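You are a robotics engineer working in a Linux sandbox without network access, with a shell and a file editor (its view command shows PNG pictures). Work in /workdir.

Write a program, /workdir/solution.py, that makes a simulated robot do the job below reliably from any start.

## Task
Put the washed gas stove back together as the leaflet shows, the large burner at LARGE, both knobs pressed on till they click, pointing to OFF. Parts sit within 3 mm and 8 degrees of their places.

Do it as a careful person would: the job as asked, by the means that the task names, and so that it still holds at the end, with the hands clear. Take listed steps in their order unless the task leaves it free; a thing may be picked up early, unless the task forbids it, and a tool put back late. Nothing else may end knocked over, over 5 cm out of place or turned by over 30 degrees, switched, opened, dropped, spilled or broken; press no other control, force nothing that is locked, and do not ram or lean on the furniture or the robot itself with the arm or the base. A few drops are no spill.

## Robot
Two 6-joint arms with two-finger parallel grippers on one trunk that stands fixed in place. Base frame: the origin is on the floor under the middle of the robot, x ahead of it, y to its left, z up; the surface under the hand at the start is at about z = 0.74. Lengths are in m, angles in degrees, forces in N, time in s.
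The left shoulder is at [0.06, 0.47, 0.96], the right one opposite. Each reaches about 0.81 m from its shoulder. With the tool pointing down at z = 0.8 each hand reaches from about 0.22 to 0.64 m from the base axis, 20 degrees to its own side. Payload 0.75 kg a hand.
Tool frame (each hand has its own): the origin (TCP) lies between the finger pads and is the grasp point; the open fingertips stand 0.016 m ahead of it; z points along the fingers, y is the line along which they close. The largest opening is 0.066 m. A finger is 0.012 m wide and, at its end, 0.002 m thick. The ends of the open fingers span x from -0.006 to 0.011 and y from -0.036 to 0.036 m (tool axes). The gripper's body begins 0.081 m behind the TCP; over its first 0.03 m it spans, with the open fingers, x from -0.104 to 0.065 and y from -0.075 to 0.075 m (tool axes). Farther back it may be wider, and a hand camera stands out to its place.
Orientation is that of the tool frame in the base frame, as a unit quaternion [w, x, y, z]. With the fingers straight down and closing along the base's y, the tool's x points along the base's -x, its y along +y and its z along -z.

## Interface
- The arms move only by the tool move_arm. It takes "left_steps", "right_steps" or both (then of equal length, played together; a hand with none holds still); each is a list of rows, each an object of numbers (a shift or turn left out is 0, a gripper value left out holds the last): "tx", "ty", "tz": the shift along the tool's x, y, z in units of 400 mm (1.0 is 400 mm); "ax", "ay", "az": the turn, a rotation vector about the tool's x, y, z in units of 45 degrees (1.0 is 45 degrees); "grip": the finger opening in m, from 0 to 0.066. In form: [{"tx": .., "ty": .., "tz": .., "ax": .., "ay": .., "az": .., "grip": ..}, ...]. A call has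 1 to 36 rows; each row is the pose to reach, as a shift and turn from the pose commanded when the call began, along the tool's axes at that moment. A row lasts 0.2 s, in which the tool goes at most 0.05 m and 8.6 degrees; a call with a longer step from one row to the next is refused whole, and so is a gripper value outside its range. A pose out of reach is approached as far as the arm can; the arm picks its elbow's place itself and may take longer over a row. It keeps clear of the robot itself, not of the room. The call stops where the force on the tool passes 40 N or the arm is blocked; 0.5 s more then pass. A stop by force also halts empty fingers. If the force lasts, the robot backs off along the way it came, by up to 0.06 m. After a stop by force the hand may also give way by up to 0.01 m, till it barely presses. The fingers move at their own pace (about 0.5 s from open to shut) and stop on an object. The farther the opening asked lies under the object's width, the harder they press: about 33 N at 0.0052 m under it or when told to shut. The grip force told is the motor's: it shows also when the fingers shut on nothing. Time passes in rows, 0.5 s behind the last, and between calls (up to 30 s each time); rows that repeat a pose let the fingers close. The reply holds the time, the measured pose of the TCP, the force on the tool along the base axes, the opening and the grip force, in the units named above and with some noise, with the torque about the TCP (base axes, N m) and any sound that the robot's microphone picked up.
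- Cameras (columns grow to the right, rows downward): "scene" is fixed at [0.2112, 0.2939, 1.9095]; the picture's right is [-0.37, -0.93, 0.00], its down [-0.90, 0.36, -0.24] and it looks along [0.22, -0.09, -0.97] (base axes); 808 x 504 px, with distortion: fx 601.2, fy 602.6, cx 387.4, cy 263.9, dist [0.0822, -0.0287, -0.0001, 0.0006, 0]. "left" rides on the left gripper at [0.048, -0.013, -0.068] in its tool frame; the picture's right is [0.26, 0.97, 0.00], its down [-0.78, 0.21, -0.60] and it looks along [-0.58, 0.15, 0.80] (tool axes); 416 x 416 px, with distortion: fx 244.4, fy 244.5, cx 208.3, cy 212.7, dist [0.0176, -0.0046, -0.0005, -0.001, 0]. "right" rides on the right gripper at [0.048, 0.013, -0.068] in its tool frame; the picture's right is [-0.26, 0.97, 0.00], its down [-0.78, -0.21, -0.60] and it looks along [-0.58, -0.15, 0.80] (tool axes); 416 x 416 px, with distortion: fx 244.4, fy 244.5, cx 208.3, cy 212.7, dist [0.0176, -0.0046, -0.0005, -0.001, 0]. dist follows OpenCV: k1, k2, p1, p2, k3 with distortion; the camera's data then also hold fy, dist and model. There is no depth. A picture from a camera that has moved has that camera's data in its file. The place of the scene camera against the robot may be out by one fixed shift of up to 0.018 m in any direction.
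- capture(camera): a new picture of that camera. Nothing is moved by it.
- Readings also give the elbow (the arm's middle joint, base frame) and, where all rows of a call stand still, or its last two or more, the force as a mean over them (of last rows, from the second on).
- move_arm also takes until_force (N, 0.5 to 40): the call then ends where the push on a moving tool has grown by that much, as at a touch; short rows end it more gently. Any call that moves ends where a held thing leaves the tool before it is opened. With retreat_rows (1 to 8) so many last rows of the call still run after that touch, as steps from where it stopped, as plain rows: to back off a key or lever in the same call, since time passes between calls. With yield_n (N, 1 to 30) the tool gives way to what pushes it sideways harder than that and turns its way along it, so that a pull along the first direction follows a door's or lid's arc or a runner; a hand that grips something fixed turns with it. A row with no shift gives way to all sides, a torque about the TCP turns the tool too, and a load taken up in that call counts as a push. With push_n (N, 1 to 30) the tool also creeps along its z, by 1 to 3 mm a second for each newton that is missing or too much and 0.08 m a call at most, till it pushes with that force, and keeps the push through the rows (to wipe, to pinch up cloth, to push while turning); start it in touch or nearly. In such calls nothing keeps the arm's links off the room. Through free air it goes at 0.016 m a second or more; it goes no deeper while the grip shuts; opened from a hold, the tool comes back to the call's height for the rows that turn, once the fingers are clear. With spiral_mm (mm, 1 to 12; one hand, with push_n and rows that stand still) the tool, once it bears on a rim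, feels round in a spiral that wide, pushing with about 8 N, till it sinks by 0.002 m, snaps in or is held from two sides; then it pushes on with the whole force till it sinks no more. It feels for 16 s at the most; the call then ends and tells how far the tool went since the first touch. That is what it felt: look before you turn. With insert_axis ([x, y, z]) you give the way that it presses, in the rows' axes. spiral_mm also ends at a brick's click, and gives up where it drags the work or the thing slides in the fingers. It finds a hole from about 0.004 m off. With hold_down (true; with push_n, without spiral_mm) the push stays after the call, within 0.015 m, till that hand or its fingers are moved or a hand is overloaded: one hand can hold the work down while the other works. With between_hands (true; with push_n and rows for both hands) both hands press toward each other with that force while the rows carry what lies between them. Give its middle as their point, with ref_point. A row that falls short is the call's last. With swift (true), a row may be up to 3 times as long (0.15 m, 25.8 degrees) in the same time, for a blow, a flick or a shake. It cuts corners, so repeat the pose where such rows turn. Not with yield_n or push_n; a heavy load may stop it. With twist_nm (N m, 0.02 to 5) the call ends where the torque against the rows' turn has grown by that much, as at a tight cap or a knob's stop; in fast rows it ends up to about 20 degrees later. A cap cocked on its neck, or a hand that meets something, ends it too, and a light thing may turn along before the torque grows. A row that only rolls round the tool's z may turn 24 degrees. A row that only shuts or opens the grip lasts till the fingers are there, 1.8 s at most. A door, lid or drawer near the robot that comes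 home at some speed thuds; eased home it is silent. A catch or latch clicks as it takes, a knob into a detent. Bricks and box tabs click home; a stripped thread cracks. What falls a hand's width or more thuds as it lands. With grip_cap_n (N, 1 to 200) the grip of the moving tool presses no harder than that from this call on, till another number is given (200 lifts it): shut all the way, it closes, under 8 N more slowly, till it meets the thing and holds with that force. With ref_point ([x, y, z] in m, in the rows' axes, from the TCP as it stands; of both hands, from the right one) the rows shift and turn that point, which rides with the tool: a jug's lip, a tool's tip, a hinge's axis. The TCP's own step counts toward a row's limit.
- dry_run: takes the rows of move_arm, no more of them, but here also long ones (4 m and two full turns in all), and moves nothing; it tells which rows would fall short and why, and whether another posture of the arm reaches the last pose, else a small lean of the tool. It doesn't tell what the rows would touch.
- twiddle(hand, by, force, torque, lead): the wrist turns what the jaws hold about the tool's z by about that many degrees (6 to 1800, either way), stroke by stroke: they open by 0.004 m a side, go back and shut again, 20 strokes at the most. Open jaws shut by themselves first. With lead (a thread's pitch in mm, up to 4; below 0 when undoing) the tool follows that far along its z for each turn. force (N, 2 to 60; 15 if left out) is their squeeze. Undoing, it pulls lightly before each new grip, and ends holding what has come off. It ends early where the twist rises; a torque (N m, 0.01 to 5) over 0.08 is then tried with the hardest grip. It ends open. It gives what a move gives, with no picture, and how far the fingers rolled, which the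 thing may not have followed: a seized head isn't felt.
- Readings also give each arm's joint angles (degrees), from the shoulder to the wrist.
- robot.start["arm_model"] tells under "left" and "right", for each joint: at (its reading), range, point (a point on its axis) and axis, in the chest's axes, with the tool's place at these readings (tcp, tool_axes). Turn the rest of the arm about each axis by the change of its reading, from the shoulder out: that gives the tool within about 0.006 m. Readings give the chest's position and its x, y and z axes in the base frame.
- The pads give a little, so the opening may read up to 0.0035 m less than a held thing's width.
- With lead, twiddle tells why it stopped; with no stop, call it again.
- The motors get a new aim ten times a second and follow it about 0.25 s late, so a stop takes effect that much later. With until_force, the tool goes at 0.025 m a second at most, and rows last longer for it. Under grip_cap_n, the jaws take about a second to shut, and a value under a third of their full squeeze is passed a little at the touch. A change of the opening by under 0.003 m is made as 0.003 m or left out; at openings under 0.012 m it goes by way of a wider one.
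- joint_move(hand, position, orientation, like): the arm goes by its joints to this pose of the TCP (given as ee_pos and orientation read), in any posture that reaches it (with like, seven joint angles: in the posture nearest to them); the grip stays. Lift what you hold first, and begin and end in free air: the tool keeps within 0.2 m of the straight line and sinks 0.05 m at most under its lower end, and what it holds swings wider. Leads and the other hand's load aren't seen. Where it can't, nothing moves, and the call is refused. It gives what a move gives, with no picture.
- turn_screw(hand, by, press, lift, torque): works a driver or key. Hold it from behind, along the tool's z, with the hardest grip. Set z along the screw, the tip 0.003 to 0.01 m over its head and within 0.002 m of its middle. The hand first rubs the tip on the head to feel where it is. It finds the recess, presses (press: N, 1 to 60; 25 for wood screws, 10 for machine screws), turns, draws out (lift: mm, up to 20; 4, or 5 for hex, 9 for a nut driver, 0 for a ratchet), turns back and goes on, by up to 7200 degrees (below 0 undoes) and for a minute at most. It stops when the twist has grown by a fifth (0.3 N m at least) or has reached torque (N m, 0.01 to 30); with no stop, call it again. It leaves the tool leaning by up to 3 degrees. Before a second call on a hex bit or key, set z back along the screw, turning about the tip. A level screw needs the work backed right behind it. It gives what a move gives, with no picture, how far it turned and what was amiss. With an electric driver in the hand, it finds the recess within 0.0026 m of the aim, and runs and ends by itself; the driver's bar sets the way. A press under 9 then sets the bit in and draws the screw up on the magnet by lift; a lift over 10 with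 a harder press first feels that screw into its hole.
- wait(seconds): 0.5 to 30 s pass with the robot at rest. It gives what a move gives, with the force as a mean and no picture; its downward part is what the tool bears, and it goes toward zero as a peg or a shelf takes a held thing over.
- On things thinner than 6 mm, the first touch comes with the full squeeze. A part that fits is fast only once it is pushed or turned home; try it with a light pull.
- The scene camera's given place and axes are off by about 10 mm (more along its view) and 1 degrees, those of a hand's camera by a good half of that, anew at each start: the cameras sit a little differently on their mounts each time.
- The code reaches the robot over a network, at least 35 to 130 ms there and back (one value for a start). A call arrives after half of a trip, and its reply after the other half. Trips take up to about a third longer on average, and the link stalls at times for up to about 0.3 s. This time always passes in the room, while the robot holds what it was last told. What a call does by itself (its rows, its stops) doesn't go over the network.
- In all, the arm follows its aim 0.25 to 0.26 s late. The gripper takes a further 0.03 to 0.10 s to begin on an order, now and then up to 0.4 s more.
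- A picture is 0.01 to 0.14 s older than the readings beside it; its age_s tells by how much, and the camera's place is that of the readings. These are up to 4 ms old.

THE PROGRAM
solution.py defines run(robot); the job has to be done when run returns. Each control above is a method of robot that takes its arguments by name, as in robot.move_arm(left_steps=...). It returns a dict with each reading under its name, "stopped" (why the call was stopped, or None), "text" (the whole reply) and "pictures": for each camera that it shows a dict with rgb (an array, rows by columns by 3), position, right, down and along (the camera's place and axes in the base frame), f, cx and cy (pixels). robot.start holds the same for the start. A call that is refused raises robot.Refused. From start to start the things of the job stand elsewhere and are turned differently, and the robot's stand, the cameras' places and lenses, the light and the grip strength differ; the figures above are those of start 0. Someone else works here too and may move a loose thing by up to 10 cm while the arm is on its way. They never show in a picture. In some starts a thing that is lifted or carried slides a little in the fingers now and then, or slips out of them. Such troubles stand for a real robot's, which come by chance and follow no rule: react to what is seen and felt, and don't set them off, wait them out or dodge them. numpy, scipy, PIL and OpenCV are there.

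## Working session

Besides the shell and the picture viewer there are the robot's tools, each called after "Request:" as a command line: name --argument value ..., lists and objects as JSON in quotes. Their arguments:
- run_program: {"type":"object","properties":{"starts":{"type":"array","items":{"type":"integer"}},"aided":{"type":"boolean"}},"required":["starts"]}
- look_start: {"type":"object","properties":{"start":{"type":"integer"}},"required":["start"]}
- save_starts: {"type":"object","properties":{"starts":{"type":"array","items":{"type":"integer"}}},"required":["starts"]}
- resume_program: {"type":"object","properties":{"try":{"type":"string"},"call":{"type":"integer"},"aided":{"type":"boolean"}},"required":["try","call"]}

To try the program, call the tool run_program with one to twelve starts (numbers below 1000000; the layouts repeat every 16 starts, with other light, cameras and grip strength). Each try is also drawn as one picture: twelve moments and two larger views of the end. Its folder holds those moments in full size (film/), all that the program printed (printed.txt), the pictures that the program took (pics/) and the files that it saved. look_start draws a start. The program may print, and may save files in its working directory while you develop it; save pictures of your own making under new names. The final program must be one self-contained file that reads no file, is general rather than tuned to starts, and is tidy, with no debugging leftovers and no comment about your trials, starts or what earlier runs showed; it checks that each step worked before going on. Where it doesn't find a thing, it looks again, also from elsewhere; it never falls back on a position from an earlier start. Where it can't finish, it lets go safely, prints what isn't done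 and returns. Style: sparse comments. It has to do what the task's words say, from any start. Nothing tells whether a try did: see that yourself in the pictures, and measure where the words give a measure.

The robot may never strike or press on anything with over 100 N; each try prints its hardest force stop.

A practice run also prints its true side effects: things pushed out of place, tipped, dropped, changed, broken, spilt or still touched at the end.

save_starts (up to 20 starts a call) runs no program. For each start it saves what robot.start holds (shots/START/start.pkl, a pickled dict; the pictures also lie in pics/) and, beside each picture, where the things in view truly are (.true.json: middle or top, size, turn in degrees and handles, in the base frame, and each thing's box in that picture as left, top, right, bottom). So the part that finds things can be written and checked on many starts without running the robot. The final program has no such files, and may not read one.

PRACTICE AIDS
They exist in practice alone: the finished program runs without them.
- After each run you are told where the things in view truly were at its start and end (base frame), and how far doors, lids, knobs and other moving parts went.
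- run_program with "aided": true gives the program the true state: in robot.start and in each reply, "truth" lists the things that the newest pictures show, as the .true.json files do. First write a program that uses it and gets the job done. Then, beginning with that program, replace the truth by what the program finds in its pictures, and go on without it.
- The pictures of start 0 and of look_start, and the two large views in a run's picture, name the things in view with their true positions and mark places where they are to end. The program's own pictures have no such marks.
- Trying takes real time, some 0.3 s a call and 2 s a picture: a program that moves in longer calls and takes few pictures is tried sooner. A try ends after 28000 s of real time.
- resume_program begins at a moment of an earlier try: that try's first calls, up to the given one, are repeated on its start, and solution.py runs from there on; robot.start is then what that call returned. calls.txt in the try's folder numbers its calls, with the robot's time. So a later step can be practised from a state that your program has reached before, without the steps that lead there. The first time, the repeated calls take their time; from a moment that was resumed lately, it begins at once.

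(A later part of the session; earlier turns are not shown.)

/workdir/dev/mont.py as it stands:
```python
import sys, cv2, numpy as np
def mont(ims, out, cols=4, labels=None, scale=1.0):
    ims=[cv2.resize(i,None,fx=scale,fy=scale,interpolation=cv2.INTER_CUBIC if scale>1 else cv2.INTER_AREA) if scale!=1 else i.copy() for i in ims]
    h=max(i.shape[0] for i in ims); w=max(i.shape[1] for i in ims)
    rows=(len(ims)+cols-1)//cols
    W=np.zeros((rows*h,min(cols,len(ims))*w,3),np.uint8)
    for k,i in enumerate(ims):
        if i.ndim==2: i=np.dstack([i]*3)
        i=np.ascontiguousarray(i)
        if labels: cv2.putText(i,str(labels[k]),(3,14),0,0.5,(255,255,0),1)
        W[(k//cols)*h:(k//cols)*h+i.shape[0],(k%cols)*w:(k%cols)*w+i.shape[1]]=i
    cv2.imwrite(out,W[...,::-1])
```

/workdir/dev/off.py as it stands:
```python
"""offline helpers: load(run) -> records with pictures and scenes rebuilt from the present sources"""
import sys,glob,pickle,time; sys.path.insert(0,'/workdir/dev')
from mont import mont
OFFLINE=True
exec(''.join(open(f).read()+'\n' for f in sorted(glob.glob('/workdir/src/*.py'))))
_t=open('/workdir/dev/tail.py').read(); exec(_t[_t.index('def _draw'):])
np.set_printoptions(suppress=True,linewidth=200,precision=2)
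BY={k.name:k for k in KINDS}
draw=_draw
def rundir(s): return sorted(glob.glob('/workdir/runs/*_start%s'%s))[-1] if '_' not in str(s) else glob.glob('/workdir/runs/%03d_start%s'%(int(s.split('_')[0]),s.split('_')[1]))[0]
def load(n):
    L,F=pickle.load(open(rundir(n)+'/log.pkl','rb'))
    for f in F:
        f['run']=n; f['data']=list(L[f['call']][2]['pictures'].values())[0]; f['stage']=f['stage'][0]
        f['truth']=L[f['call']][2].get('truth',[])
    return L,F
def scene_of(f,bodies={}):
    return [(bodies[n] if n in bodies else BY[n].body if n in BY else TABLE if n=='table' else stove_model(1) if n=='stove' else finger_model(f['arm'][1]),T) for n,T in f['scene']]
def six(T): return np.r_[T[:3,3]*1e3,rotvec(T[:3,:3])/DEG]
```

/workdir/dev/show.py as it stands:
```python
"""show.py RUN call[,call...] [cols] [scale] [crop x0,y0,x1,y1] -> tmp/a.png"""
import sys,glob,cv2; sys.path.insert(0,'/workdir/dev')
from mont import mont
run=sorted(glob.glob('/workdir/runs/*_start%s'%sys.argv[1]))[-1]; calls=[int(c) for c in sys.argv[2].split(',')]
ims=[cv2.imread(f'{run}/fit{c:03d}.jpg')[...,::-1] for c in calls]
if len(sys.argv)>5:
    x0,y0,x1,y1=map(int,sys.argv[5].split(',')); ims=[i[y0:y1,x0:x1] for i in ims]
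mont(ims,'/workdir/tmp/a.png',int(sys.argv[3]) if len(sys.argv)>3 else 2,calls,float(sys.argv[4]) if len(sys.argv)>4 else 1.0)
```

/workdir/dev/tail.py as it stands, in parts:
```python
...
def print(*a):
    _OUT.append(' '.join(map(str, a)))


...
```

Request:
run_program --starts '[115,109,116,118]' --aided true

```text
start 115: the program ran to its end; ended at 943 s after 429 calls; force stops 0; side effects: stove cap small is still touched; picture: runs/019_start115/film.png
truly, at the start (base frame, m): table-top gas stove middle [0.668, 0.147, 0.782], turned -89.0 degrees; drip pan middle [0.524, 0.445, 0.752], turned -89.0 degrees; large burner base middle [0.409, -0.158, 0.761], turned 97.0 degrees; large flame ring middle [0.396, 0.22, 0.752], turned -166.0 degrees; large burner cap middle [0.409, 0.387, 0.754], turned -134.0 degrees; pan support middle [0.697, 0.535, 0.776], turned -105.0 degrees; drip pan middle [0.53, -0.243, 0.752], turned -173.0 degrees; small burner base middle [0.388, 0.047, 0.761], turned -149.0 degrees; small flame ring middle [0.4, 0.134, 0.752], turned 18.0 degrees; small burner cap middle [0.462, -0.048, 0.754], turned -99.0 degrees; pan support middle [0.734, -0.224, 0.776], turned -39.0 degrees; stove knob middle [0.389, 0.301, 0.758], turned -96.0 degrees; stove knob middle [0.478, 0.082, 0.758], turned -102.0 degrees; blue work board middle [0.693, 0.147, 0.743], turned -89.0 degrees
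truly, at the end (base frame, m): table-top gas stove middle [0.668, 0.147, 0.782], turned -89.0 degrees; drip pan middle [0.69, 0.247, 0.807], turned -38.0 degrees; large burner base middle [0.688, 0.247, 0.819], turned 108.0 degrees; large flame ring middle [0.688, 0.247, 0.834], turned 115.0 degrees; large burner cap middle [0.687, 0.248, 0.842], turned -44.0 degrees; pan support middle [0.697, 0.535, 0.776], turned -105.0 degrees; drip pan middle [0.693, 0.048, 0.807], turned 179.0 degrees; small burner base middle [0.693, 0.048, 0.819], turned 158.0 degrees; small flame ring middle [0.693, 0.048, 0.834], turned 98.0 degrees; small burner cap middle [0.664, 0.063, 0.913], turned -107.0 degrees; pan support middle [0.734, -0.224, 0.776], turned -39.0 degrees; stove knob middle [0.389, 0.301, 0.758], turned -96.0 degrees; stove knob middle [0.478, 0.082, 0.758], turned -102.0 degrees; blue work board middle [0.693, 0.147, 0.743], turned -89.0 degrees; leaflet middle [0.917, 0.151, 0.879], turned -89.0 degrees
Trying again: the drip pan does not go onto its seat
Trying again: the left arm was stopped: stopped in row 5 (left hand): the held thing left the tool; the commanded pose is now the measured one
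Trying again: the left arm cannot reach there
the left arm cannot reach there
Traceback (most recent call last):
  File "solution.py", line 1362, in do_step
    elif self.fit_part(arm, part, side):
         ~~~~~~~~~~~~~^^^^^^^^^^^^^^^^^
  File "solution.py", line 1423, in g
cpu 195 s, pictures 141

start 109: the program ran to its end; ended at 562 s after 222 calls; force stops 0; side effects: none; picture: runs/019_start109/film.png
truly, at the start (base frame, m): table-top gas stove middle [0.62, 0.19, 0.782], turned -88.0 degrees; drip pan middle [0.46, 0.508, 0.752], turned 66.0 degrees; large burner base middle [0.417, 0.004, 0.761], turned -89.0 degrees; large flame ring middle [0.401, 0.201, 0.752], turned 34.0 degrees; large burner cap middle [0.331, 0.393, 0.754], turned 93.0 degrees; pan support middle [0.68, 0.562, 0.776], turned -105.0 degrees; drip pan middle [0.499, -0.195, 0.752], turned 1.0 degrees; small burner base middle [0.434, 0.331, 0.761], turned -108.0 degrees; small flame ring middle [0.504, -0.087, 0.752], turned -8.0 degrees; small burner cap middle [0.377, -0.129, 0.754], turned 26.0 degrees; pan support middle [0.706, -0.12, 0.776], turned 108.0 degrees; stove knob middle [0.374, 0.331, 0.758], turned -80.0 degrees; stove knob middle [0.353, 0.091, 0.758], turned 80.0 degrees
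truly, at the end (base frame, m): table-top gas stove middle [0.62, 0.19, 0.782], turned -88.0 degrees; drip pan middle [0.639, 0.291, 0.807], turned 117.0 degrees; large burner base middle [0.532, 0.584, 0.761], turned -88.0 degrees; large flame ring middle [0.401, 0.201, 0.752], turned 34.0 degrees; large burner cap middle [0.331, 0.393, 0.754], turned 93.0 degrees; pan support middle [0.68, 0.562, 0.776], turned -105.0 degrees; drip pan middle [0.647, 0.09, 0.807], turned 33.0 degrees; small burner base middle [0.434, 0.331, 0.761], turned -108.0 degrees; small flame ring middle [0.504, -0.087, 0.752], turned -8.0 degrees; small burner cap middle [0.377, -0.129, 0.754], turned 26.0 degrees; pan support middle [0.706, -0.12, 0.776], turned 108.0 degrees; stove knob middle [0.374, 0.331, 0.758], turned -80.0 degrees; stove knob middle [0.353, 0.091, 0.758], turned 80.0 degrees; tomato carton middle [0.39, 0.761, 0.759], turned -4.0 degrees
Trying again: the fingers did not close on the drip pan
Trying again: the fingers did not close on the drip pan
Trying again: the fingers did not close on the drip pan
Trying again: the fingers did not close on the drip pan
Trying again: the fingers did not close on the drip pan
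the drip pan could not be fitted
cpu 135 s, pictures 72

start 116: the program ran to its end; ended at 1123 s after 469 calls; force stops 0; side effects: none; picture: runs/019_start116/film.png
truly, at the start (base frame, m): table-top gas stove middle [0.601, 0.018, 0.782], turned -89.0 degrees; drip pan middle [0.395, 0.371, 0.752], turned 29.0 degrees; large burner base middle [0.322, -0.026, 0.761], turned 112.0 degrees; large flame ring middle [0.327, 0.06, 0.752], turned -16.0 degrees; large burner cap middle [0.32, 0.212, 0.754], turned 12.0 degrees; pan support middle [0.655, 0.371, 0.776], turned 48.0 degrees; drip pan middle [0.382, -0.321, 0.752], turned -114.0 degrees; small burner base middle [0.425, 0.017, 0.761], turned -89.0 degrees; small flame ring middle [0.436, -0.084, 0.752], turned -59.0 degrees; small burner cap middle [0.621, -0.25, 0.754], turned 95.0 degrees; pan support middle [0.687, -0.371, 0.776], turned -98.0 degrees; stove knob middle [0.421, 0.154, 0.758], turned 32.0 degrees; stove knob middle [0.357, -0.1, 0.758], turned -69.0 degrees; blue work board middle [0.626, 0.018, 0.743], turned -89.0 degrees
truly, at the end (base frame, m): table-top gas stove middle [0.601, 0.018, 0.782], turned -89.0 degrees; drip pan middle [0.623, 0.117, 0.807], turned 85.0 degrees; large burner base middle [0.622, 0.118, 0.819], turned -177.0 degrees; large flame ring middle [0.622, 0.118, 0.834], turned 75.0 degrees; large burner cap middle [0.622, 0.118, 0.842], turned 122.0 degrees; pan support middle [0.623, 0.119, 0.831], turned 1.0 degrees; drip pan middle [0.624, -0.083, 0.807], turned 157.0 degrees; small burner base middle [0.624, -0.083, 0.819], turned -82.0 degrees; small flame ring middle [0.624, -0.082, 0.834], turned -23.0 degrees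; small burner cap middle [0.625, -0.082, 0.842], turned 106.0 degrees; pan support middle [0.624, -0.082, 0.831], turned -90.0 degrees; stove knob middle [0.507, 0.117, 0.817], turned -90.0 degrees; stove knob middle [0.509, -0.083, 0.817], turned -89.0 degrees; tomato carton middle [0.39, 0.561, 0.759], turned -4.0 degrees
Trying again: the left arm was stopped: stopped in row 4 (left hand): the held thing left the tool; the commanded pose is now the measured one
 61   MISS sight the drip pan is not where it was m 0.01/425
Trying again: the drip pan is not where it was
cpu 206 s, pictures 152

start 118: the program ran to its end; ended at 1067 s after 470 calls; force stops 0; side effects: none; picture: runs/019_start118/film.png
truly, at the start (base frame, m): table-top gas stove middle [0.595, 0.147, 0.782], turned -91.0 degrees; drip pan middle [0.439, 0.536, 0.752], turned 129.0 degrees; large burner base middle [0.358, -0.055, 0.761], turned 177.0 degrees; large flame ring middle [0.418, 0.206, 0.752], turned -91.0 degrees; large burner cap middle [0.344, 0.344, 0.754], turned 76.0 degrees; pan support middle [0.683, 0.512, 0.776], turned 38.0 degrees; drip pan middle [0.379, -0.217, 0.752], turned 43.0 degrees; small burner base middle [0.421, 0.316, 0.761], turned -91.0 degrees; small flame ring middle [0.323, 0.018, 0.752], turned -105.0 degrees; small burner cap middle [0.348, 0.12, 0.754], turned 179.0 degrees; pan support middle [0.647, -0.156, 0.776], turned 169.0 degrees; stove knob middle [0.341, 0.242, 0.758], turned 130.0 degrees; stove knob middle [0.426, 0.023, 0.758], turned 88.0 degrees
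truly, at the end (base frame, m): table-top gas stove middle [0.595, 0.147, 0.782], turned -91.0 degrees; drip pan middle [0.619, 0.247, 0.807], turned 158.0 degrees; large burner base middle [0.618, 0.247, 0.819], turned -144.0 degrees; large flame ring middle [0.618, 0.247, 0.834], turned -129.0 degrees; large burner cap middle [0.618, 0.247, 0.842], turned -35.0 degrees; pan support middle [0.619, 0.246, 0.831], turned -1.0 degrees; drip pan middle [0.616, 0.047, 0.807], turned -47.0 degrees; small burner base middle [0.615, 0.048, 0.819], turned -170.0 degrees; small flame ring middle [0.614, 0.048, 0.834], turned -134.0 degrees; small burner cap middle [0.613, 0.049, 0.842], turned 107.0 degrees; pan support middle [0.615, 0.05, 0.831], turned -91.0 degrees; stove knob middle [0.503, 0.249, 0.817], turned -92.0 degrees; stove knob middle [0.499, 0.05, 0.817], turned -92.0 degrees; tomato carton middle [0.39, 0.711, 0.759], turned -4.0 degrees
truly, parts that move: brown carton right bottom flap turns from 90 (shut) to 0 (open) degrees: -0 at the start, -0 to -0 on the way, -0 at the end; brown carton back bottom flap turns from 90 (shut) to 0 (open) degrees: 0 at the start, 0 to 0 on the way, 0 at the end
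Trying again: the left arm was stopped: stopped in row 14 (left hand): the held thing left the tool; the commanded pose is now the measured one
Trying again: the left arm was stopped: stopped in row 10 (left hand): the held thing left the tool; the commanded pose is now the measured one
Trying again: the right arm was stopped: stopped in row 13 (right hand): the held thing left the tool; the commanded pose is now the measured one
Trying again: the left arm was stopped: stopped in row 17 (left hand): the held thing left the tool; the commanded pose is now the measured one
cpu 210 s, pictures 155
```

```bash
cd /workdir; ls -l --time-style=full-iso runs/019*/trace.txt
```

```text
-rw-r--r-- 1 agent agent  8242 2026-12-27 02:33:28.346309538 +0000 runs/019_start109/trace.txt
-rw-r--r-- 1 agent agent 19149 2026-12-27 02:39:22.749537080 +0000 runs/019_start115/trace.txt
-rw-r--r-- 1 agent agent 19466 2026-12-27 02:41:16.106693728 +0000 runs/019_start116/trace.txt
-rw-r--r-- 1 agent agent 20402 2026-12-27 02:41:07.287978462 +0000 runs/019_start118/trace.txt
```

```bash
cd /workdir; grep -v " view\|survey" runs/019_start109/trace.txt | cut -c1-200 | sed -n '20,75p'
```

```text
 79   hold [-0.8  0.2 -0.2  0.4 -0.3  0. ] lean 0.1 w 54.4 m 0.82
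 83 PUT [536.8 578.6 746. ]
 83 PICK drip pan right tilt 12 t=226
 87   sight [ 2.6 -1.3 -1.1] z -1.4 pad [-38.7  45.8  88.3] m 0.45/703
 90   sight [-0.3 -0.5  0.8] z -0.6 pad [-36.9  45.5  29. ] m 0.46/467
 94   sight [-0.2 -0.1 -0.1] z -0.7 pad [-36.3  45.4   8.7] m 0.49/419
 97   hold [ 0.8  0.3 -0.4  1.3 -1.4  3.5] lean 2.0 w 1.9 m 0.34
 99   hold [ 0.7  0.2 -0.5  1.5 -1.2  3.2] lean 0.4 w 1.9 m 0.24
103 PUT [404.5 -25.2 746. ]
103 PICK drip pan left tilt 25 t=283
108   sight [ 2.6 -0.8 -0. ] z -0.0 pad [-57.4  19.7  86.9] m 0.57/566
111   sight [-0.1 -0.3 -0.1] z -0.1 pad [-55.9  18.9  30.1] m 0.54/478
113   sight [ 0.1 -0.   0.4] z 0.3 pad [-55.4  19.3   9.8] m 0.61/413
116   hold [ 0.3 -0.2 -0.6  0.7 -0.3 -1.3] lean 0.9 w 2.9 m 0.47
118   watch [-0.2  1.1 48.9] lean 0.4  err [ 0.4 -0.6 -0.8] [0.1 0.  0.1] m 0.50/366 0.79/123 F [4.8, -3.1, -0.9] [ 0.3 -0.3 -0.7  0.7 -0.3 -1.3]
120   watch [-1.8 -1.  31.3] lean 0.3  err [ 0.9 -0.5 -0.1] [-0.   0.   0.1] m 0.48/365 0.81/138 F [-2.4, 1.1, -0.3] [ 0.3 -0.2 -0.8  0.7 -0.3 -1.4]
123   watch [ 0.5 -1.2 22.9] lean 0.1  err [ 0.9 -0.6  0.1] [ 0.   0.1 -0. ] m 0.45/365 0.79/149 F [-3.3, 2.8, -1.4] [ 0.3 -0.2 -0.6  0.6 -0.3 -1.4]
126   watch [ 1.3 -1.1  1.9] lean 1.4  err [ 1.5 -0.1  0.4] [ 0.  -0.2 -0.2] m 0.13/286 0.65/164 F [1.7, -0.3, 3.9] [ 0.2  0.2  1.9  0.1  1.3 -0.9]
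129   watch [ 1.6 -1.7  2.7] lean 0.5  err [1.2 0.1 0.6] [ 0.1 -0.  -0.2] m 0.16/250 0.68/149 F [-0.1, 0.3, 4.2] [ 0.2  0.2  1.7 -0.   2.  -0.8]
133   watch [ 1.8 -2.3  2.1] lean 0.3  err [1.  0.1 0.6] [ 0.1 -0.1 -0.2] m 0.18/234 0.69/151 F [0.8, 0.4, 1.4] [ 0.4  0.2  1.6  0.   1.9 -1.5]
137   CHECK [ 2.3 -3.9  2.4] lean 3.6  err [ 0.6  0.1 -0.1] [ 0.2 -0.2 -0.2] m 0.18/366 0.63/177 F [3.1, -2.0, -1.1] 
137 PICK drip pan left tilt 36 t=356
139   sight [3.1 2.2 7. ] z 64.7 pad [33.2 42.  53.8] m 0.44/514
141   sight [-1.1  1.2  1.3] z 65.9 pad [37.1 43.8 31.3] m 0.47/440
145   sight [ 1.6 -2.3 -1.2] z 64.7 pad [36.5 45.7 11.5] m 0.39/310
147   sight [-1.8  1.8  0.7] z 65.5 pad [39.2 43.   9.7] m 0.41/308
Trying again: the fingers did not close on the drip pan
154 PICK drip pan left tilt 36 t=390
157   sight [0.5 1.3 3.1] z 68.6 pad [35.8 41.4 57.3] m 0.46/580
160   sight [ 0.5  1.  -1. ] z 67.6 pad [36.3 42.6 33.9] m 0.47/504
162   sight [ 1.2 -1.  -1.4] z 66.3 pad [35.8 45.7 10.6] m 0.37/351
Trying again: the fingers did not close on the drip pan
169 PICK drip pan left tilt 36 t=430
172   sight [-2.5  1.7  1.8] z 68.0 pad [39.  44.3 56. ] m 0.49/507
174   sight [ 1.8 -0.2 -0.8] z 67.2 pad [36.1 44.9 32.6] m 0.48/482
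178   sight [-1.2 -1.5 -0.5] z 66.8 pad [37.6 46.4 12.2] m 0.40/361
180   sight [ 0.2 -2.  -1.9] z 64.9 pad [36.6 45.8 11.5] m 0.39/303
Trying again: the fingers did not close on the drip pan
187 PICK drip pan left tilt 36 t=473
190   sight [0.1 1.3 0.7] z 65.6 pad [37.3 42.5 58.3] m 0.47/515
192   sight [-0.1  0.6  1. ] z 66.7 pad [36.2 44.7 30.5] m 0.47/463
194   sight [ 1.7 -4.  -1.2] z 65.4 pad [35.7 47.8 12.5] m 0.38/304
196   sight [ 0.8 -0.9 -1.2] z 64.2 pad [37.2 45.7 10.8] m 0.36/296
Trying again: the fingers did not close on the drip pan
203 PICK drip pan left tilt 36 t=512
206   sight [-2.2  3.1  2.9] z 67.1 pad [39.4 40.5 59.6] m 0.42/561
208   sight [ 0.8  2.9 -0.4] z 66.7 pad [37.4 41.2 32.1] m 0.46/488
210   sight [-0.6 -2.9 -1.4] z 65.3 pad [37.9 47.  12.9] m 0.40/307
214   sight [-0.6  0.7  0.3] z 65.6 pad [37.3 45.   9.1] m 0.39/375
Trying again: the fingers did not close on the drip pan
the drip pan could not be fitted
cpu 135 s, pictures 72
```

```bash
cd /workdir; grep -v " view\|survey\|sight" runs/019_start115/trace.txt | sed -e 's/ err .*\] m / m /' | cut -c1-175 | sed -n '4,140p'
```

```text
 37 PICK drip pan left tilt 19 t=110
 48   hold [ 0.5  0.7 -0.6  1.1 -0.7  2.9] lean 1.1 w 1.9 m 0.66
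 50   watch [ 1.5  0.3 52.7] lean 0.3  m 0.54/382 0.77/27 F [2.8, 0.1, 0.5] [ 0.5  0.6 -0.6  1.5 -0.6  2.8]
 52   watch [-3.1  0.3 30.8] lean 0.5  m 0.55/382 0.91/44 F [2.1, -0.3, -0.9] [ 0.5  0.7 -0.1  1.8 -0.6  2.7]
 54   watch [-0.9  0.6 19.9] lean 1.4  m 0.49/380 0.85/55 F [1.0, -0.1, -0.3] [ 0.5  0.6 -0.8  1.6 -1.6  2.6]
 57   watch [-1.6  0.3  1.3] lean 1.7  m 0.24/274 0.50/79 F [-0.8, 0.8, 1.5] [ 0.3  0.8 -0.   0.9  0.6  2.2]
 61   watch [-0.1 -0.6  1. ] lean 1.0  m 0.25/271 0.60/71 F [-1.1, 0.3, 3.8] [ 0.4  0.7 -0.1  1.1 -0.2  2.4]
 65   CHECK [0.1 0.2 0.1] lean 0.3  m 0.32/347 0.52/122 F [0.7, -0.5, 0.1] 
 65 PICK small burner cap left tilt 24 t=172
 77   hold [0.3 0.1 1.7 0.4 0.  0. ] lean 0.3 w 42.5 m 0.95
 80   hold [0.2 0.1 1.7 0.4 0.1 0. ] lean 0.1 w 42.5 m 0.93
 84 PUT [535.2 535.1 746. ]
 84 PICK drip pan right tilt 19 t=222
 97   hold [ 0.3 -0.8 -0.2 -1.  -0.4 -1.7] lean 1.3 w 1.9 m 0.62
 99   hold [ 0.4 -0.7 -1.  -0.9 -0.3 -2. ] lean 0.2 w 1.9 m 0.51
103 PUT [447.8 -47.1 746. ]
103 PICK drip pan left tilt 45 t=276
117   hold [ 0.6 -0.2 -0.1  0.4 -0.4 -2.5] lean 0.4 w 2.4 m 0.59
119   watch [ 2.  -0.9 46.3] lean 0.5  m 0.56/476 0.80/83 F [3.6, -2.4, -0.4] [ 0.6 -0.2 -0.2  0.3 -0.4 -2.7]
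121   watch [-0.2  0.4 31.7] lean 0.2  m 0.56/476 0.71/61 F [1.3, -1.5, -0.3] [ 0.6 -0.2 -0.2  0.2 -0.4 -2.7]
124   watch [ 0.6  0.4 18.7] lean 0.6  m 0.57/476 0.91/40 F [-0.4, -1.0, -1.9] [ 0.6 -0.2 -0.1  0.2 -0.4 -2.6]
128   watch [ 3.1 -1.4  2.4] lean 0.8  m 0.55/283 0.64/71 F [0.6, 0.6, -1.2] [ 0.7 -0.1 -0.  -0.  -0.8 -3. ]
132   watch [-0.2  1.3 18.3] lean 1.3  m 0.57/476 0.88/40 F [-1.8, 1.3, 0.0] [ 0.6 -0.2 -0.1 -0.2 -0.6 -2.7]
133   feel [ 1.  -1.3 -0.3]
136   watch [ 4.5 -1.9  2.6] lean 2.5  m 0.56/268 0.71/61 F [2.5, -1.6, 3.1] [ 0.7 -0.1 -0.2  0.8 -1.6 -3. ]
139   watch [ 0.8  0.3 18.8] lean 1.8  m 0.58/478 0.88/38 F [2.6, -3.1, -0.3] [ 0.7 -0.2 -0.2 -1.  -1.6 -2.9]
140   feel [-1.4  0.5 -0.1]
143   watch [ 3.6 -0.6  3.2] lean 3.1  m 0.61/279 0.65/68 F [0.0, -0.6, 1.3] [ 0.8 -0.1 -0.3  0.6 -3.  -3.3]
147   watch [-0.3  1.6 17.8] lean 1.7  m 0.59/471 0.62/40 F [2.7, -1.1, -1.4] [ 0.7 -0.2 -0.4 -0.8 -3.  -3.1]
150   watch [ 1.9  0.8 21.4] lean 1.6  m 0.59/470 0.92/36 F [2.6, -2.2, -1.1] [ 0.8 -0.2 -0.5  0.1 -3.2 -3.2]
153   watch [ 1.7  1.5 19.5] lean 0.3  m 0.57/471 0.92/36 F [0.8, -1.8, -1.5] [ 0.7 -0.2 -0.4 -0.2 -3.3 -3.1]
154   feel [ 2.9 -1.4 -2.3]
157   watch [ 4.7 -1.3  2.3] lean 2.8  m 0.58/269 0.81/65 F [2.6, -0.9, 1.9] [ 0.9 -0.1 -0.6  0.5 -4.8 -3.4]
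161   watch [ 1.4  0.4 24.4] lean 1.0  m 0.60/467 0.83/28 F [-3.1, 2.2, -0.9] [ 0.8 -0.3 -0.6 -0.4 -4.8 -3.3]
162   feel [-0.2  0.7 -0.8]
165   watch [2.8 0.2 2.9] lean 3.2  m 0.19/303 0.84/69 F [1.8, -2.5, 4.0] [ 0.4 -0.2 -0.6 -1.8 -6.1 -1.2]
Trying again: the drip pan does not go onto its seat
176 PICK drip pan left tilt 45 t=454
188   hold [ 0.5  0.2  0.1  0.6 -0.4  2.3] lean 0.3 w 2.0 m 0.60
190   watch [ 4.4  2.3 49.5] lean 1.1  m 0.62/488 0.65/44 F [3.6, -1.7, -0.5] [ 0.4  0.3  0.   1.  -0.3  2.2]
192   watch [-2.5  1.3 23.6] lean 1.0  m 0.59/491 0.70/42 F [3.4, -2.0, -0.8] [ 0.5  0.2 -0.   1.1 -0.3  2.3]
195   watch [ 0.2 -0.7 21.3] lean 0.0  m 0.58/492 0.74/45 F [-3.5, 1.6, 0.5] [ 0.5  0.2 -0.1  1.2 -0.3  2.4]
198   watch [ 0.2 -2.1  0.7] lean 1.1  m 0.51/285 0.66/60 F [1.0, -0.5, -0.2] [ 0.6  0.1 -0.2 -0.3 -0.6  2.6]
202   watch [ 0.7 -1.3  0.4] lean 0.3  m 0.48/309 0.68/55 F [-1.1, 0.6, 0.7] [ 0.6  0.  -0.1 -0.7 -0.7  2.3]
206   CHECK [ 0.4 -0.5  0.8] lean 0.1  m 0.35/454 0.42/111 F [-3.5, 1.8, 0.0] 
206 PICK large burner base left tilt 45 t=521
215   hold [-0.1  0.1  1.6  0.1 -1.   0. ] lean 1.2 w 54.9 m 0.75
217   watch [ 0.9  2.6 48.9] lean 1.0  m 0.89/158 0.48/132 0.43/468 F [0.3, -0.5, -1.2] [-0.4  0.   1.5  0.  -0.4  0. ]
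219   watch [-1.3 -0.1 28.7] lean 0.5  m 0.87/170 0.40/84 0.44/531 F [1.3, 0.0, -0.7] [-0.4  0.   1.5  0.  -0.5  0. ]
221   watch [ 0.7 -0.1 17. ] lean 0.4  m 0.77/176 0.29/58 0.42/534 F [-0.3, 0.1, -0.7] [-0.3  0.   1.5  0.1 -0.7  0. ]
225   watch [ 1.4  0.3 -0.3] lean 0.5  m 0.73/171 0.45/21 0.47/404 F [-2.8, 2.0, 2.6] [-0.4  0.   1.5  0.  -0.8  0. ]
229   CHECK [ 1.3  0.3 -0.3] lean 0.7  m 0.83/166 0.65/65 0.55/384 F [0.9, -0.3, -0.5] 
229 PICK small burner base left tilt 54 t=566
239   hold [ 0.2 -0.   1.2 -0.3 -1.3  0. ] lean 1.5 w 40.6 m 0.71
242   watch [ 0.2  0.7 43.4] lean 1.1  m 0.62/102 0.43/103 0.41/541 F [-1.0, 0.3, -1.0] [ 0.1  0.   0.8  0.2 -0.8  0. ]
244   watch [ 0.2  0.1 28. ] lean 0.3  m 0.68/112 0.47/94 0.37/536 F [3.1, -2.1, -0.6] [ 0.1  0.1  0.8  0.3 -0.5  0. ]
246   watch [-0.3 -0.5 17.8] lean 0.3  m 0.69/119 0.36/62 0.43/555 F [-0.6, -0.5, -1.5] [ 0.   0.   0.8 -0.  -1.1  0. ]
248   watch [-0.2 -1.8 11.1] lean 0.3  m 0.62/120 0.21/41 0.39/581 F [-3.4, 1.9, -0.2] [-0.1  0.   0.8 -0.1 -1.   0. ]
251   watch [ 0.9 -0.  17.8] lean 0.5  m 0.67/118 0.30/61 0.42/553 F [2.6, -1.6, -0.4] [ 0.   0.   0.8 -0.1 -1.1  0. ]
252   feel [ 1.9 -1.6 -1.6]
255   watch [ 1.7 -1.1 -1.1] lean 1.9  m 0.41/96 0.00/8 0.38/492 F [-10.1, 6.3, 5.1] [-0.   0.1  0.1  1.5 -0.9  0. ]
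259   watch [ 0.2 -1.1  0.2] lean 4.0  m 0.44/91 0.14/12 0.36/538 F [-4.3, 1.5, -0.2] [ 0.7  0.3  0.1 -1.   3.   0. ]
263   CHECK [-0.3 -0.8 -0.4] lean 0.7  m 0.69/132 0.47/50 0.50/377 F [3.4, -2.0, 0.4] 
263 PICK large flame ring left tilt 24 t=635
273   hold [ 1.8  0.1 -0.8  0.5 -0.6  0. ] lean 0.5 w 51.7 m 0.71
276   watch [ 1.4  1.2 43.6] lean 0.3  m 0.60/162 0.86/25 0.51/374 0.94/126 F [2.4, -1.1, 0.2] [ 1.4  0.1 -0.6  0.3 -0.3  0. ]
278   watch [-3.1  2.4 11.6] lean 1.6  m 0.67/161 0.88/21 0.52/392 0.81/67 F [0.0, -0.8, -2.1] [ 1.1  0.1 -0.2  0.5  0.2  0. ]
281   watch [1.3 0.9 7.3] lean 0.3  m 0.69/160 0.87/20 0.51/391 0.89/76 F [0.3, -0.7, -1.1] [ 1.1  0.1 -0.2  0.5  0.3  0. ]
283   watch [ 2.  -0.1 -0.1] lean 0.1  m 0.82/148 0.87/20 0.51/378 0.89/125 F [4.4, -2.6, 2.1] [ 1.2  0.  -0.3  0.5  0.6  0. ]
286   watch [ 1.   0.1 -0.1] lean 0.2  m 0.80/148 0.83/21 0.50/382 0.86/126 F [-1.7, 1.2, -0.3] [ 1.2  0.  -0.3  0.5  0.6  0. ]
290   CHECK [ 1.8 -0.1 -0.5] lean 0.3  m 0.76/161 0.92/48 0.55/432 0.95/129 F [-0.3, 0.2, -0.2] 
290 PICK small flame ring left tilt 54 t=687
301   hold [ 1.2 -0.   1.2 -0.1 -1.2  0. ] lean 0.9 w 38.1 m 0.81
304   watch [ 1.9  1.5 35.7] lean 0.6  m 0.84/87 0.58/51 0.53/393 0.90/139 F [0.6, 0.0, -0.7] [ 0.9  0.1  1.1 -0.4 -1.   0. ]
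306   watch [-0.3 -2.2 20.5] lean 0.4  m 0.77/88 0.65/51 0.51/400 0.75/145 F [3.7, -2.7, -1.0] [ 0.8  0.1  1.1 -0.4 -1.   0. ]
309   watch [-0.6  0.1  5.9] lean 1.1  m 0.74/88 0.12/27 0.48/436 0.39/83 F [3.4, -2.3, -2.1] [ 0.7  0.1  1.  -0.1 -0.9  0. ]
313   watch [ 2.3 -2.6 -0. ] lean 1.3  m 0.69/54 0.12/23 0.43/442 0.40/80 F [-12.0, 6.0, 3.8] [ 1.9 -0.1  1.1 -0.1  1.   0. ]
317   watch [ 0.5 -2.  -0.3] lean 0.5  m 0.66/50 0.10/23 0.43/461 0.30/79 F [-3.1, 2.0, 1.1] [ 1.6 -0.   0.8 -0.1  0.9  0. ]
321   watch [ 1.1 -1.7  0. ] lean 0.8  m 0.67/50 0.15/23 0.42/463 0.29/79 F [1.6, -0.8, -0.7] [ 1.7 -0.1  0.9 -0.3  0.9  0. ]
325   CHECK [ 2.1 -1.9 -0.6] lean 0.5  m 0.82/63 0.34/30 0.48/376 0.50/72 F [3.1, -2.1, -1.6] 
325 PICK small flame ring left tilt 54 t=750
342   hold [ 0.1  0.   1.7 -0.3 -0.4  0. ] lean 1.1 w 37.9 m 0.77
344   watch [ 1.4  0.3 40.3] lean 0.6  m 0.80/92 0.57/48 0.56/363 0.93/122 F [-2.3, 1.9, -1.2] [ 0.1 -0.   1.7 -0.1 -0.5  0. ]
346   watch [ 0.4 -2.3 18. ] lean 1.3  m 0.78/92 0.58/45 0.50/382 0.75/147 F [-1.0, 0.6, -0.7] [ 0.3  0.   1.7 -0.4 -0.5  0. ]
349   watch [ 1.  -0.2 10.6] lean 0.4  m 0.70/92 0.55/30 0.48/396 0.56/113 F [1.1, -0.5, -0.3] [ 0.1  0.1  1.7 -0.1 -0.5  0. ]
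352   watch [ 1.6 -1.6 -0.2] lean 0.7  m 0.44/90 0.12/22 0.43/438 0.27/82 F [4.1, -2.7, 2.0] [ 0.7 -0.   1.9 -0.2  0.5  0. ]
356   watch [ 0.8 -2.9  4.5] lean 1.7  m 0.69/92 0.54/23 0.43/410 0.27/89 F [1.6, -1.2, -0.3] [ 0.1  0.1  1.7 -0.1 -0.5  0. ]
360   watch [ 1.1 -0.6  2.5] lean 1.3  m 0.53/92 0.29/23 0.44/430 0.28/81 F [-4.3, 2.1, 0.2] [ 0.   0.   1.5  0.4 -1.3  0. ]
364   CHECK [ 1.  -1.  -0.3] lean 0.3  m 0.69/85 0.50/32 0.49/321 0.67/61 F [-1.5, 1.1, 0.1] 
364 PICK large burner cap left tilt 24 t=806
373   hold [ 1.2  0.   1.   0.9 -0.4  0. ] lean 1.2 w 57.0 m 0.91
374    !! stopped in row 5 (left hand): the held thing left the tool; the commanded pose is now the measured one ['stopped in row 5 (left hand): the held thing left the tool; 
Trying again: the left arm was stopped: stopped in row 5 (left hand): the held thing left the tool; the commanded pose is now the measured one
380 PICK large burner cap left tilt 24 t=841
392   hold [ 0.7  0.1  0.4  0.5 -0.6  0. ] lean 0.7 w 56.8 m 0.92
395   watch [ 2.4  2.7 39. ] lean 0.7  m 0.74/112 0.69/25 0.51/374 0.89/127 0.59/115 F [1.8, -0.1, -1.4] [ 0.6  0.1  0.3  0.4 -0.4  0. ]
397   watch [ 0.   0.8 19.5] lean 0.4  m 0.67/111 0.85/25 0.52/374 0.92/71 0.74/73 F [-0.5, 0.1, -1.9] [ 0.5  0.1  0.3  0.4 -0.4  0. ]
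400   watch [0.3 0.8 4.6] lean 0.7  m 0.55/108 0.88/22 0.52/383 0.89/72 0.86/55 F [0.3, 1.0, -1.7] [ 0.2  0.1  0.4  0.2 -0.4  0. ]
404   watch [ 2.4 -0.3  0.5] lean 0.7  m 0.59/109 0.84/22 0.52/385 0.84/78 0.88/55 F [0.9, -0.3, 1.9] [0.7 0.1 0.4 0.3 1.3 0. ]
408   watch [-0.3  0.7  0.8] lean 0.2  m 0.60/110 0.88/22 0.52/386 0.88/73 0.94/50 F [-2.2, 1.1, -1.4] [0.7 0.  0.3 0.4 1.1 0. ]
412   CHECK [-0.2  0.9  0.3] lean 0.8  m 0.60/132 0.90/46 0.54/374 0.89/61 0.91/45 F [2.3, -0.6, -1.0] 
412 PICK small burner cap left tilt 54 t=908
426   hold [-0.1 -0.   2.1  0.1 -4.9  0. ] lean 4.2 w 42.5 m 0.72
429   watch [-27.8  16.3  71.5] lean 2.6  m 0.42/79 0.79/56 0.55/282 0.92/70 0.72/100 F [-5.7, 2.4, 2.6] [-0.1  0.   1.1 -0.3 -1.9  0. ]
Trying again: the left arm cannot reach there
the left arm cannot reach there
Traceback (most recent call last):
  File "solution.py", line 1362, in do_step
    elif self.fit_part(arm, part, side):
         ~~~~~~~~~~~~~^^^^^^^^^^^^^^^^^
  File "solution.py", line 1423, in g
    r = f(*a, **k)
  File "solution.py", line 1257, in fit_part
    arm.steer(*aim(kind.entry + 0.016), tries=1)
    ~~~~~~~~~^^^^^^^^^^^^^^^^^^^^^^^^^^^^^^^^^^^
  File "solution.py", line 782, in steer
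    raise Miss("the %s arm cannot reach there" % self.name)
<run_path>.Miss: the left arm cannot reach there

During handling of the above exception, another exception occurred:

Traceback (most recent call last):
  File "solution.py", line 1383, in run
    job.do_step(kind, side)
    ~~~~~~~~~~~^^^^^^^^^^^^
  File "solution.py", line 1371, in do_step
    self.clear_hand()
    ~~~~~~~~~~~~~~~^^
  File "solution.py", line 1332, in clear_hand
    arm.rise(0.04)
    ~~~~~~~~^^^^^^
  File "solution.py", line 761, in rise
    self.steer(shift(z=height) @ self.pose, PAD, tries=1, touching=True)
    ~~~~~~~~~~^^^^^^^^^^^^^^^^^^^^^^^^^^^^^^^^^^^^^^^^^^^^^^^^^^^^^^^^^^
  File "solution.py", line 782, in steer
    raise Miss("the %s arm cannot reach there" % self.name)
<run_path>.Miss: the left arm cannot reach there
```

```bash
cd /workdir; python3 dev/show.py 109 123,126,137,139 2 0.9
```

```text
(no output)
```

View /workdir/tmp/a.png

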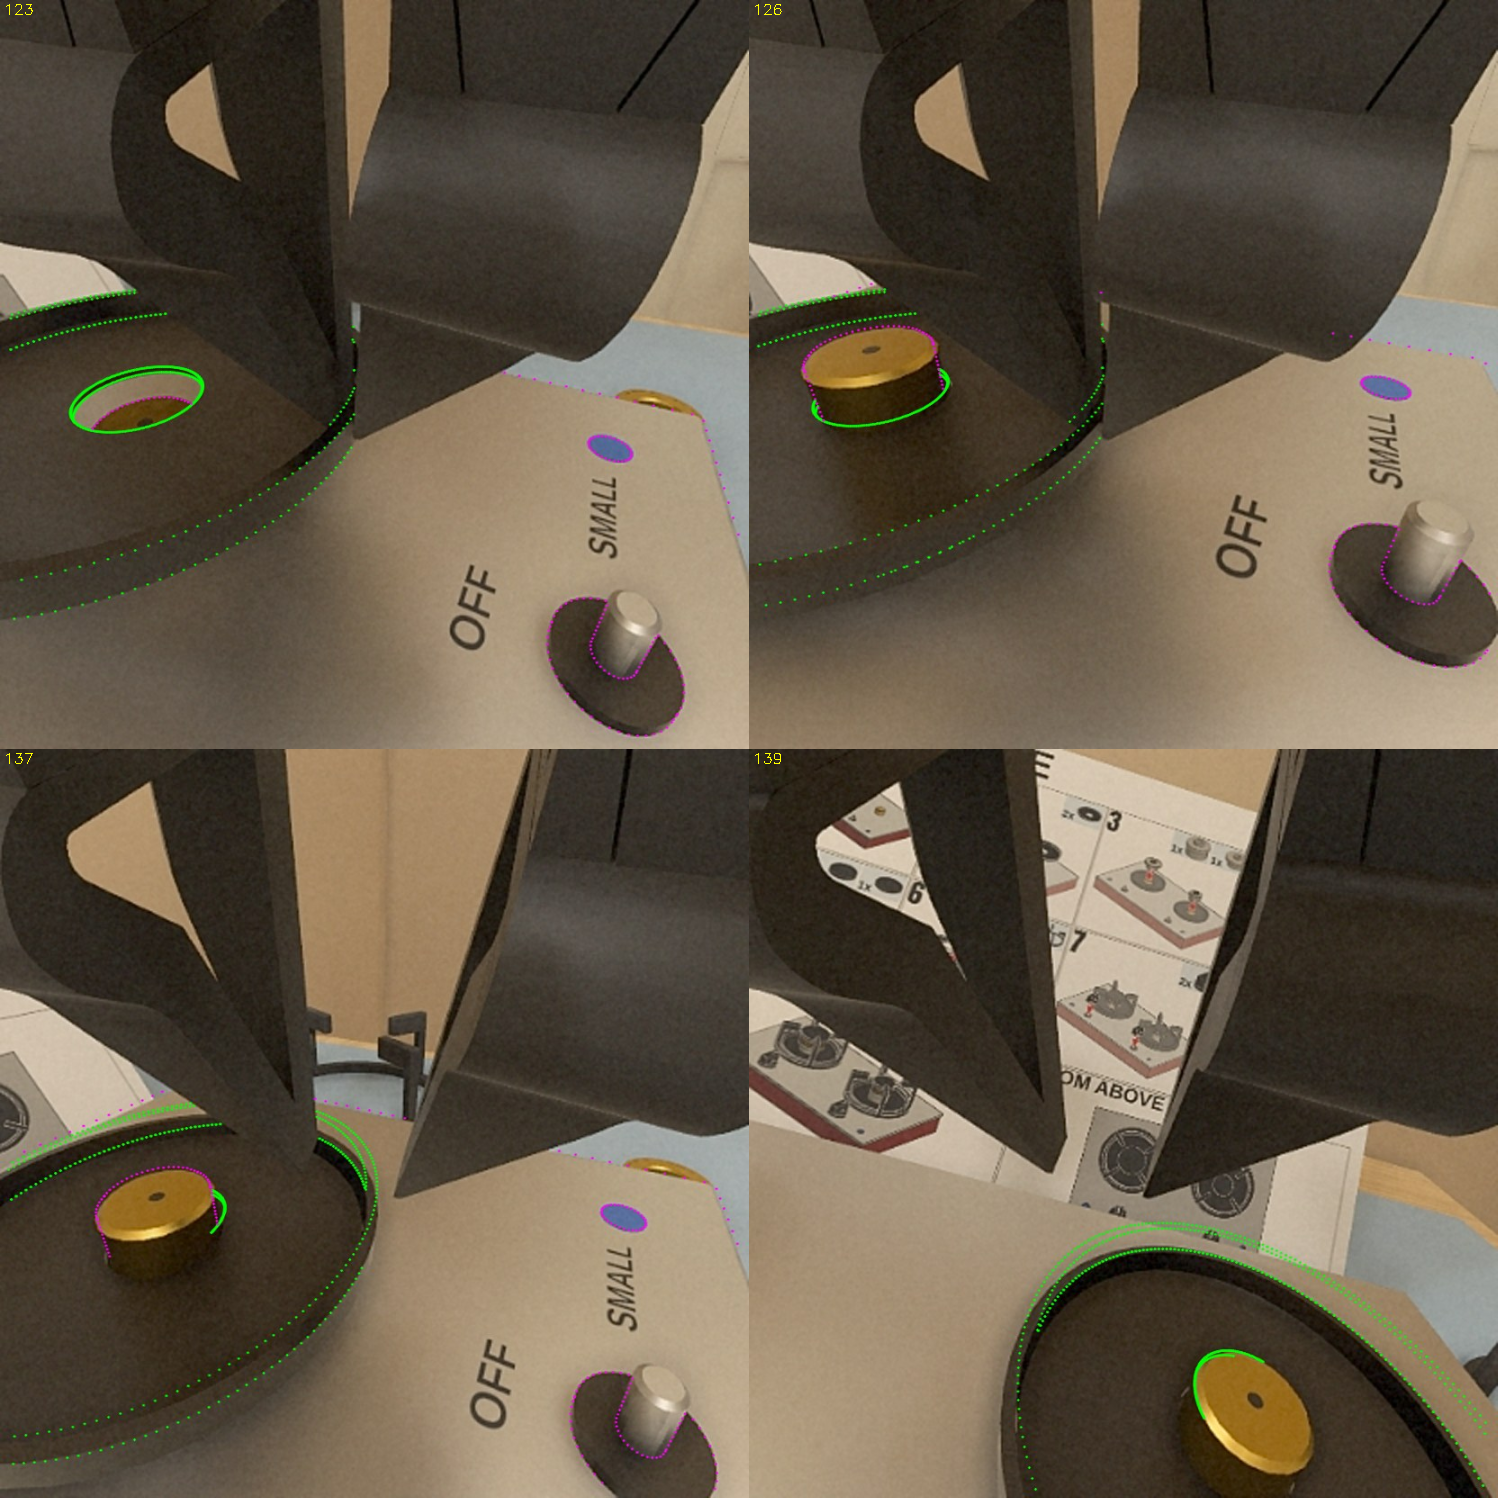

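```bash
cd /workdir; cat > dev/slips.py <<'EOF'
import sys,pickle,glob; sys.path.insert(0,'/workdir/dev')
from off import *
for d in sys.argv[1:]:
    L,F=pickle.load(open(d+'/log.pkl','rb')); tr=open(d+'/trace.txt').read().split('\n')
    picks=[(int(l[:3]),l[4:]) for l in tr if 'PICK' in l]
    for i,(n,kw,r) in enumerate(L):
        if r.get('stopped') and 'left the tool' in r['stopped']:
            side='left' if 'left_steps' in kw else 'right'; pk=[p for p in picks if p[0]<i][-1]
            shut=max(j for j in range(i) if L[j][0]=='move_arm' and L[j][1].get(side+'_steps',[{}])[-1].get('grip')==0.0)
            name=' '.join(pk[1].split()[1:-4]); p0=np.array(L[shut][2][side+'_ee_pos']); p1=np.array(r[side+'_ee_pos'])
            nxt=[L[j][2] for j in range(i,len(L)) if L[j][0]=='capture' and L[j][1]['camera']=='scene']
            T=[t for t in (nxt[0].get('truth',[]) if nxt else []) if name in t['name']]
            t=min(T,key=lambda t:np.linalg.norm(t['centre'][:2]-p1[:2])) if T else None
            print(d[5:],i,name,side,'t %.1f after grip'%(r['clock']-L[shut][2]['clock']),'moved',((p1-p0)*1e3).round(),'at',p1,'w',r[side+'_gripper_width'],r.get('heard'),'->',t and (t['centre'],t.get('size')))
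EOF
python3 dev/slips.py runs/019_*; python3 - <<'EOF'
import pickle
L,F=pickle.load(open('/workdir/runs/019_start118/log.pkl','rb'))
r=[l[2] for l in L if l[0]=='capture'][-1]
print(r['truth'][:2])
EOF
grep -h "PICK\|CHECK\|push\|Trying" runs/019_start118/trace.txt | sed -e 's/ err .*\] m / m /' | cut -c1-120
```

```text
019_start115 374 large burner cap left t 3.9 after grip moved [ 4. -0. 80.] at [0.42 0.39 0.85] w 0.0 None -> ([0.42, 0.386, 0.754], [0.058, 0.058, 0.016])
019_start116 50 drip pan left t 6.7 after grip moved [ 2.  1. 72.] at [0.45 0.37 0.84] w 0.0 None -> ([0.409, 0.368, 0.752], [0.119, 0.119, 0.012])
019_start118 50 drip pan left t 8.6 after grip moved [ 33. -68.  96.] at [0.53 0.43 0.87] w 0.0 thud -> ([0.471, 0.511, 0.752], [0.119, 0.119, 0.012])
019_start118 182 large flame ring left t 4.9 after grip moved [ 12.   3. 113.] at [0.43 0.2  0.88] w 0.0 None -> ([0.416, 0.205, 0.752], [0.054, 0.054, 0.013])
019_start118 335 pan support right t 6.3 after grip moved [ -4.  21. 136.] at [ 0.61 -0.17  0.95] w 0.0 None -> ([0.597, -0.186, 0.776], [0.138, 0.138, 0.061])
019_start118 427 knob left t 14.5 after grip moved [ 56. 464.  76.] at [0.49 0.48 0.85] w 0.0 thud -> ([0.491, 0.485, 0.758], [0.037, 0.037, 0.025])
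[{'name': 'table-top gas stove', 'centre': [0.595, 0.147, 0.782], 'size': [0.404, 0.245, 0.072], 'yaw': -91.0, 'tilt': 0, 'foot_top_z': [0.746, 0.818]}, {'name': 'drip pan', 'centre': [0.619, 0.247, 0.807], 'size': [0.119, 0.119, 0.012], 'yaw': 158.0, 'tilt': 0, 'foot_top_z': [0.801, 0.813]}]
 37 PICK drip pan left tilt 19 t=110
Trying again: the left arm was stopped: stopped in row 14 (left hand): the held thing left the tool; the commanded pose 
 55 PICK drip pan left tilt 19 t=156
 83   CHECK [ 0.2 -0.1 -0.1] lean 0.6  m 0.33/378 0.56/115 F [1.3, -0.3, 0.4] 
 83 PICK drip pan right tilt 45 t=217
115   CHECK [ 0.9 -0.6  0. ] lean 0.3  m 0.29/494 0.44/120 F [1.2, 1.3, 0.0] 
115 PICK large burner base left tilt 24 t=291
147   CHECK [-0.2  0.4  0. ] lean 0.5  m 0.94/184 0.86/36 0.53/578 F [-1.2, 0.1, -1.4] 
147 PICK small burner base left tilt 35 t=363
171   CHECK [ 1.1 -1.1 -0.1] lean 0.6  m 0.77/186 0.58/47 0.48/517 F [-0.7, 0.7, 0.3] 
171 PICK large flame ring left tilt 18 t=413
Trying again: the left arm was stopped: stopped in row 10 (left hand): the held thing left the tool; the commanded pose 
187 PICK large flame ring left tilt 18 t=447
213   CHECK [0.1 0.3 0.5] lean 1.8  m 0.71/155 0.81/38 0.59/477 0.96/148 F [2.1, -1.0, 0.1] 
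213 PICK small flame ring left tilt 35 t=501
241   CHECK [ 0.3 -0.8 -0.4] lean 0.1  m 0.68/115 0.71/51 0.54/418 0.65/137 F [-0.2, 0.0, -0.5] 
241 PICK large burner cap left tilt 18 t=555
265   CHECK [-0.2 -0.2  0.6] lean 1.0  m 0.49/129 0.77/44 0.56/378 0.85/52 0.90/39 F [1.9, -0.7, -0.6] 
265 PICK small burner cap left tilt 35 t=606
289   CHECK [-0.5 -0.5  0.5] lean 0.7  m 0.68/101 0.73/54 0.54/346 0.61/55 0.91/43 F [-0.1, -0.6, -0.7] 
289 PICK pan support left tilt 18 t=656
320   CHECK [-0.2 -1.5  0.3] lean 0.3 yaw -0.1 m 0.70/282 0.76/44 0.33/305 0.78/53 0.83/42 0.76/64 F [-0.3, 0.4, 0.4] 
320 PICK pan support right tilt 40 t=720
Trying again: the right arm was stopped: stopped in row 13 (right hand): the held thing left the tool; the commanded pos
341 PICK pan support right tilt 45 t=773
380   CHECK [ 1.  -0.5  0.2] lean 0.4 yaw 0.1 m 0.74/320 0.53/52 0.32/371 0.57/63 0.71/33 0.68/60 F [0.7, 1.1, 0.7] 
380 PICK knob left tilt 18 t=853
407   push [ 0.  0. -8.] [ 4.8 -3.4 10.2] False
408   push [  1.9  -1.4 -11. ] [ 4.3 -3.5 12.7] False
409   push [  3.6  -2.8 -14. ] [ 3.5 -1.4 15.7] False
410   push [  5.   -3.3 -17. ] [ 2.5 -1.1 17.8] True
415   CHECK [0.7 0.2 0.3] lean 0.3 yaw -0.7 m 0.78/154 0.82/63 F [-0.2, 0.3, -0.2] 
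415 PICK knob left tilt 18 t=935
Trying again: the left arm was stopped: stopped in row 17 (left hand): the held thing left the tool; the commanded pose 
433 PICK knob left tilt 18 t=987
461   push [ 0.  0. -8.] [ 4. -4. 14.] False
462   push [  1.6  -1.6 -11. ] [ 4.2 -3.9 14.9] False
463   push [  3.3  -3.2 -14. ] [ 4.5 -4.2 16.5] True
468   CHECK [ 0.6 -0.   0.6] lean 0.4 yaw -1.1 m 0.74/154 0.86/60 F [-0.8, 0.2, -0.4] 
```

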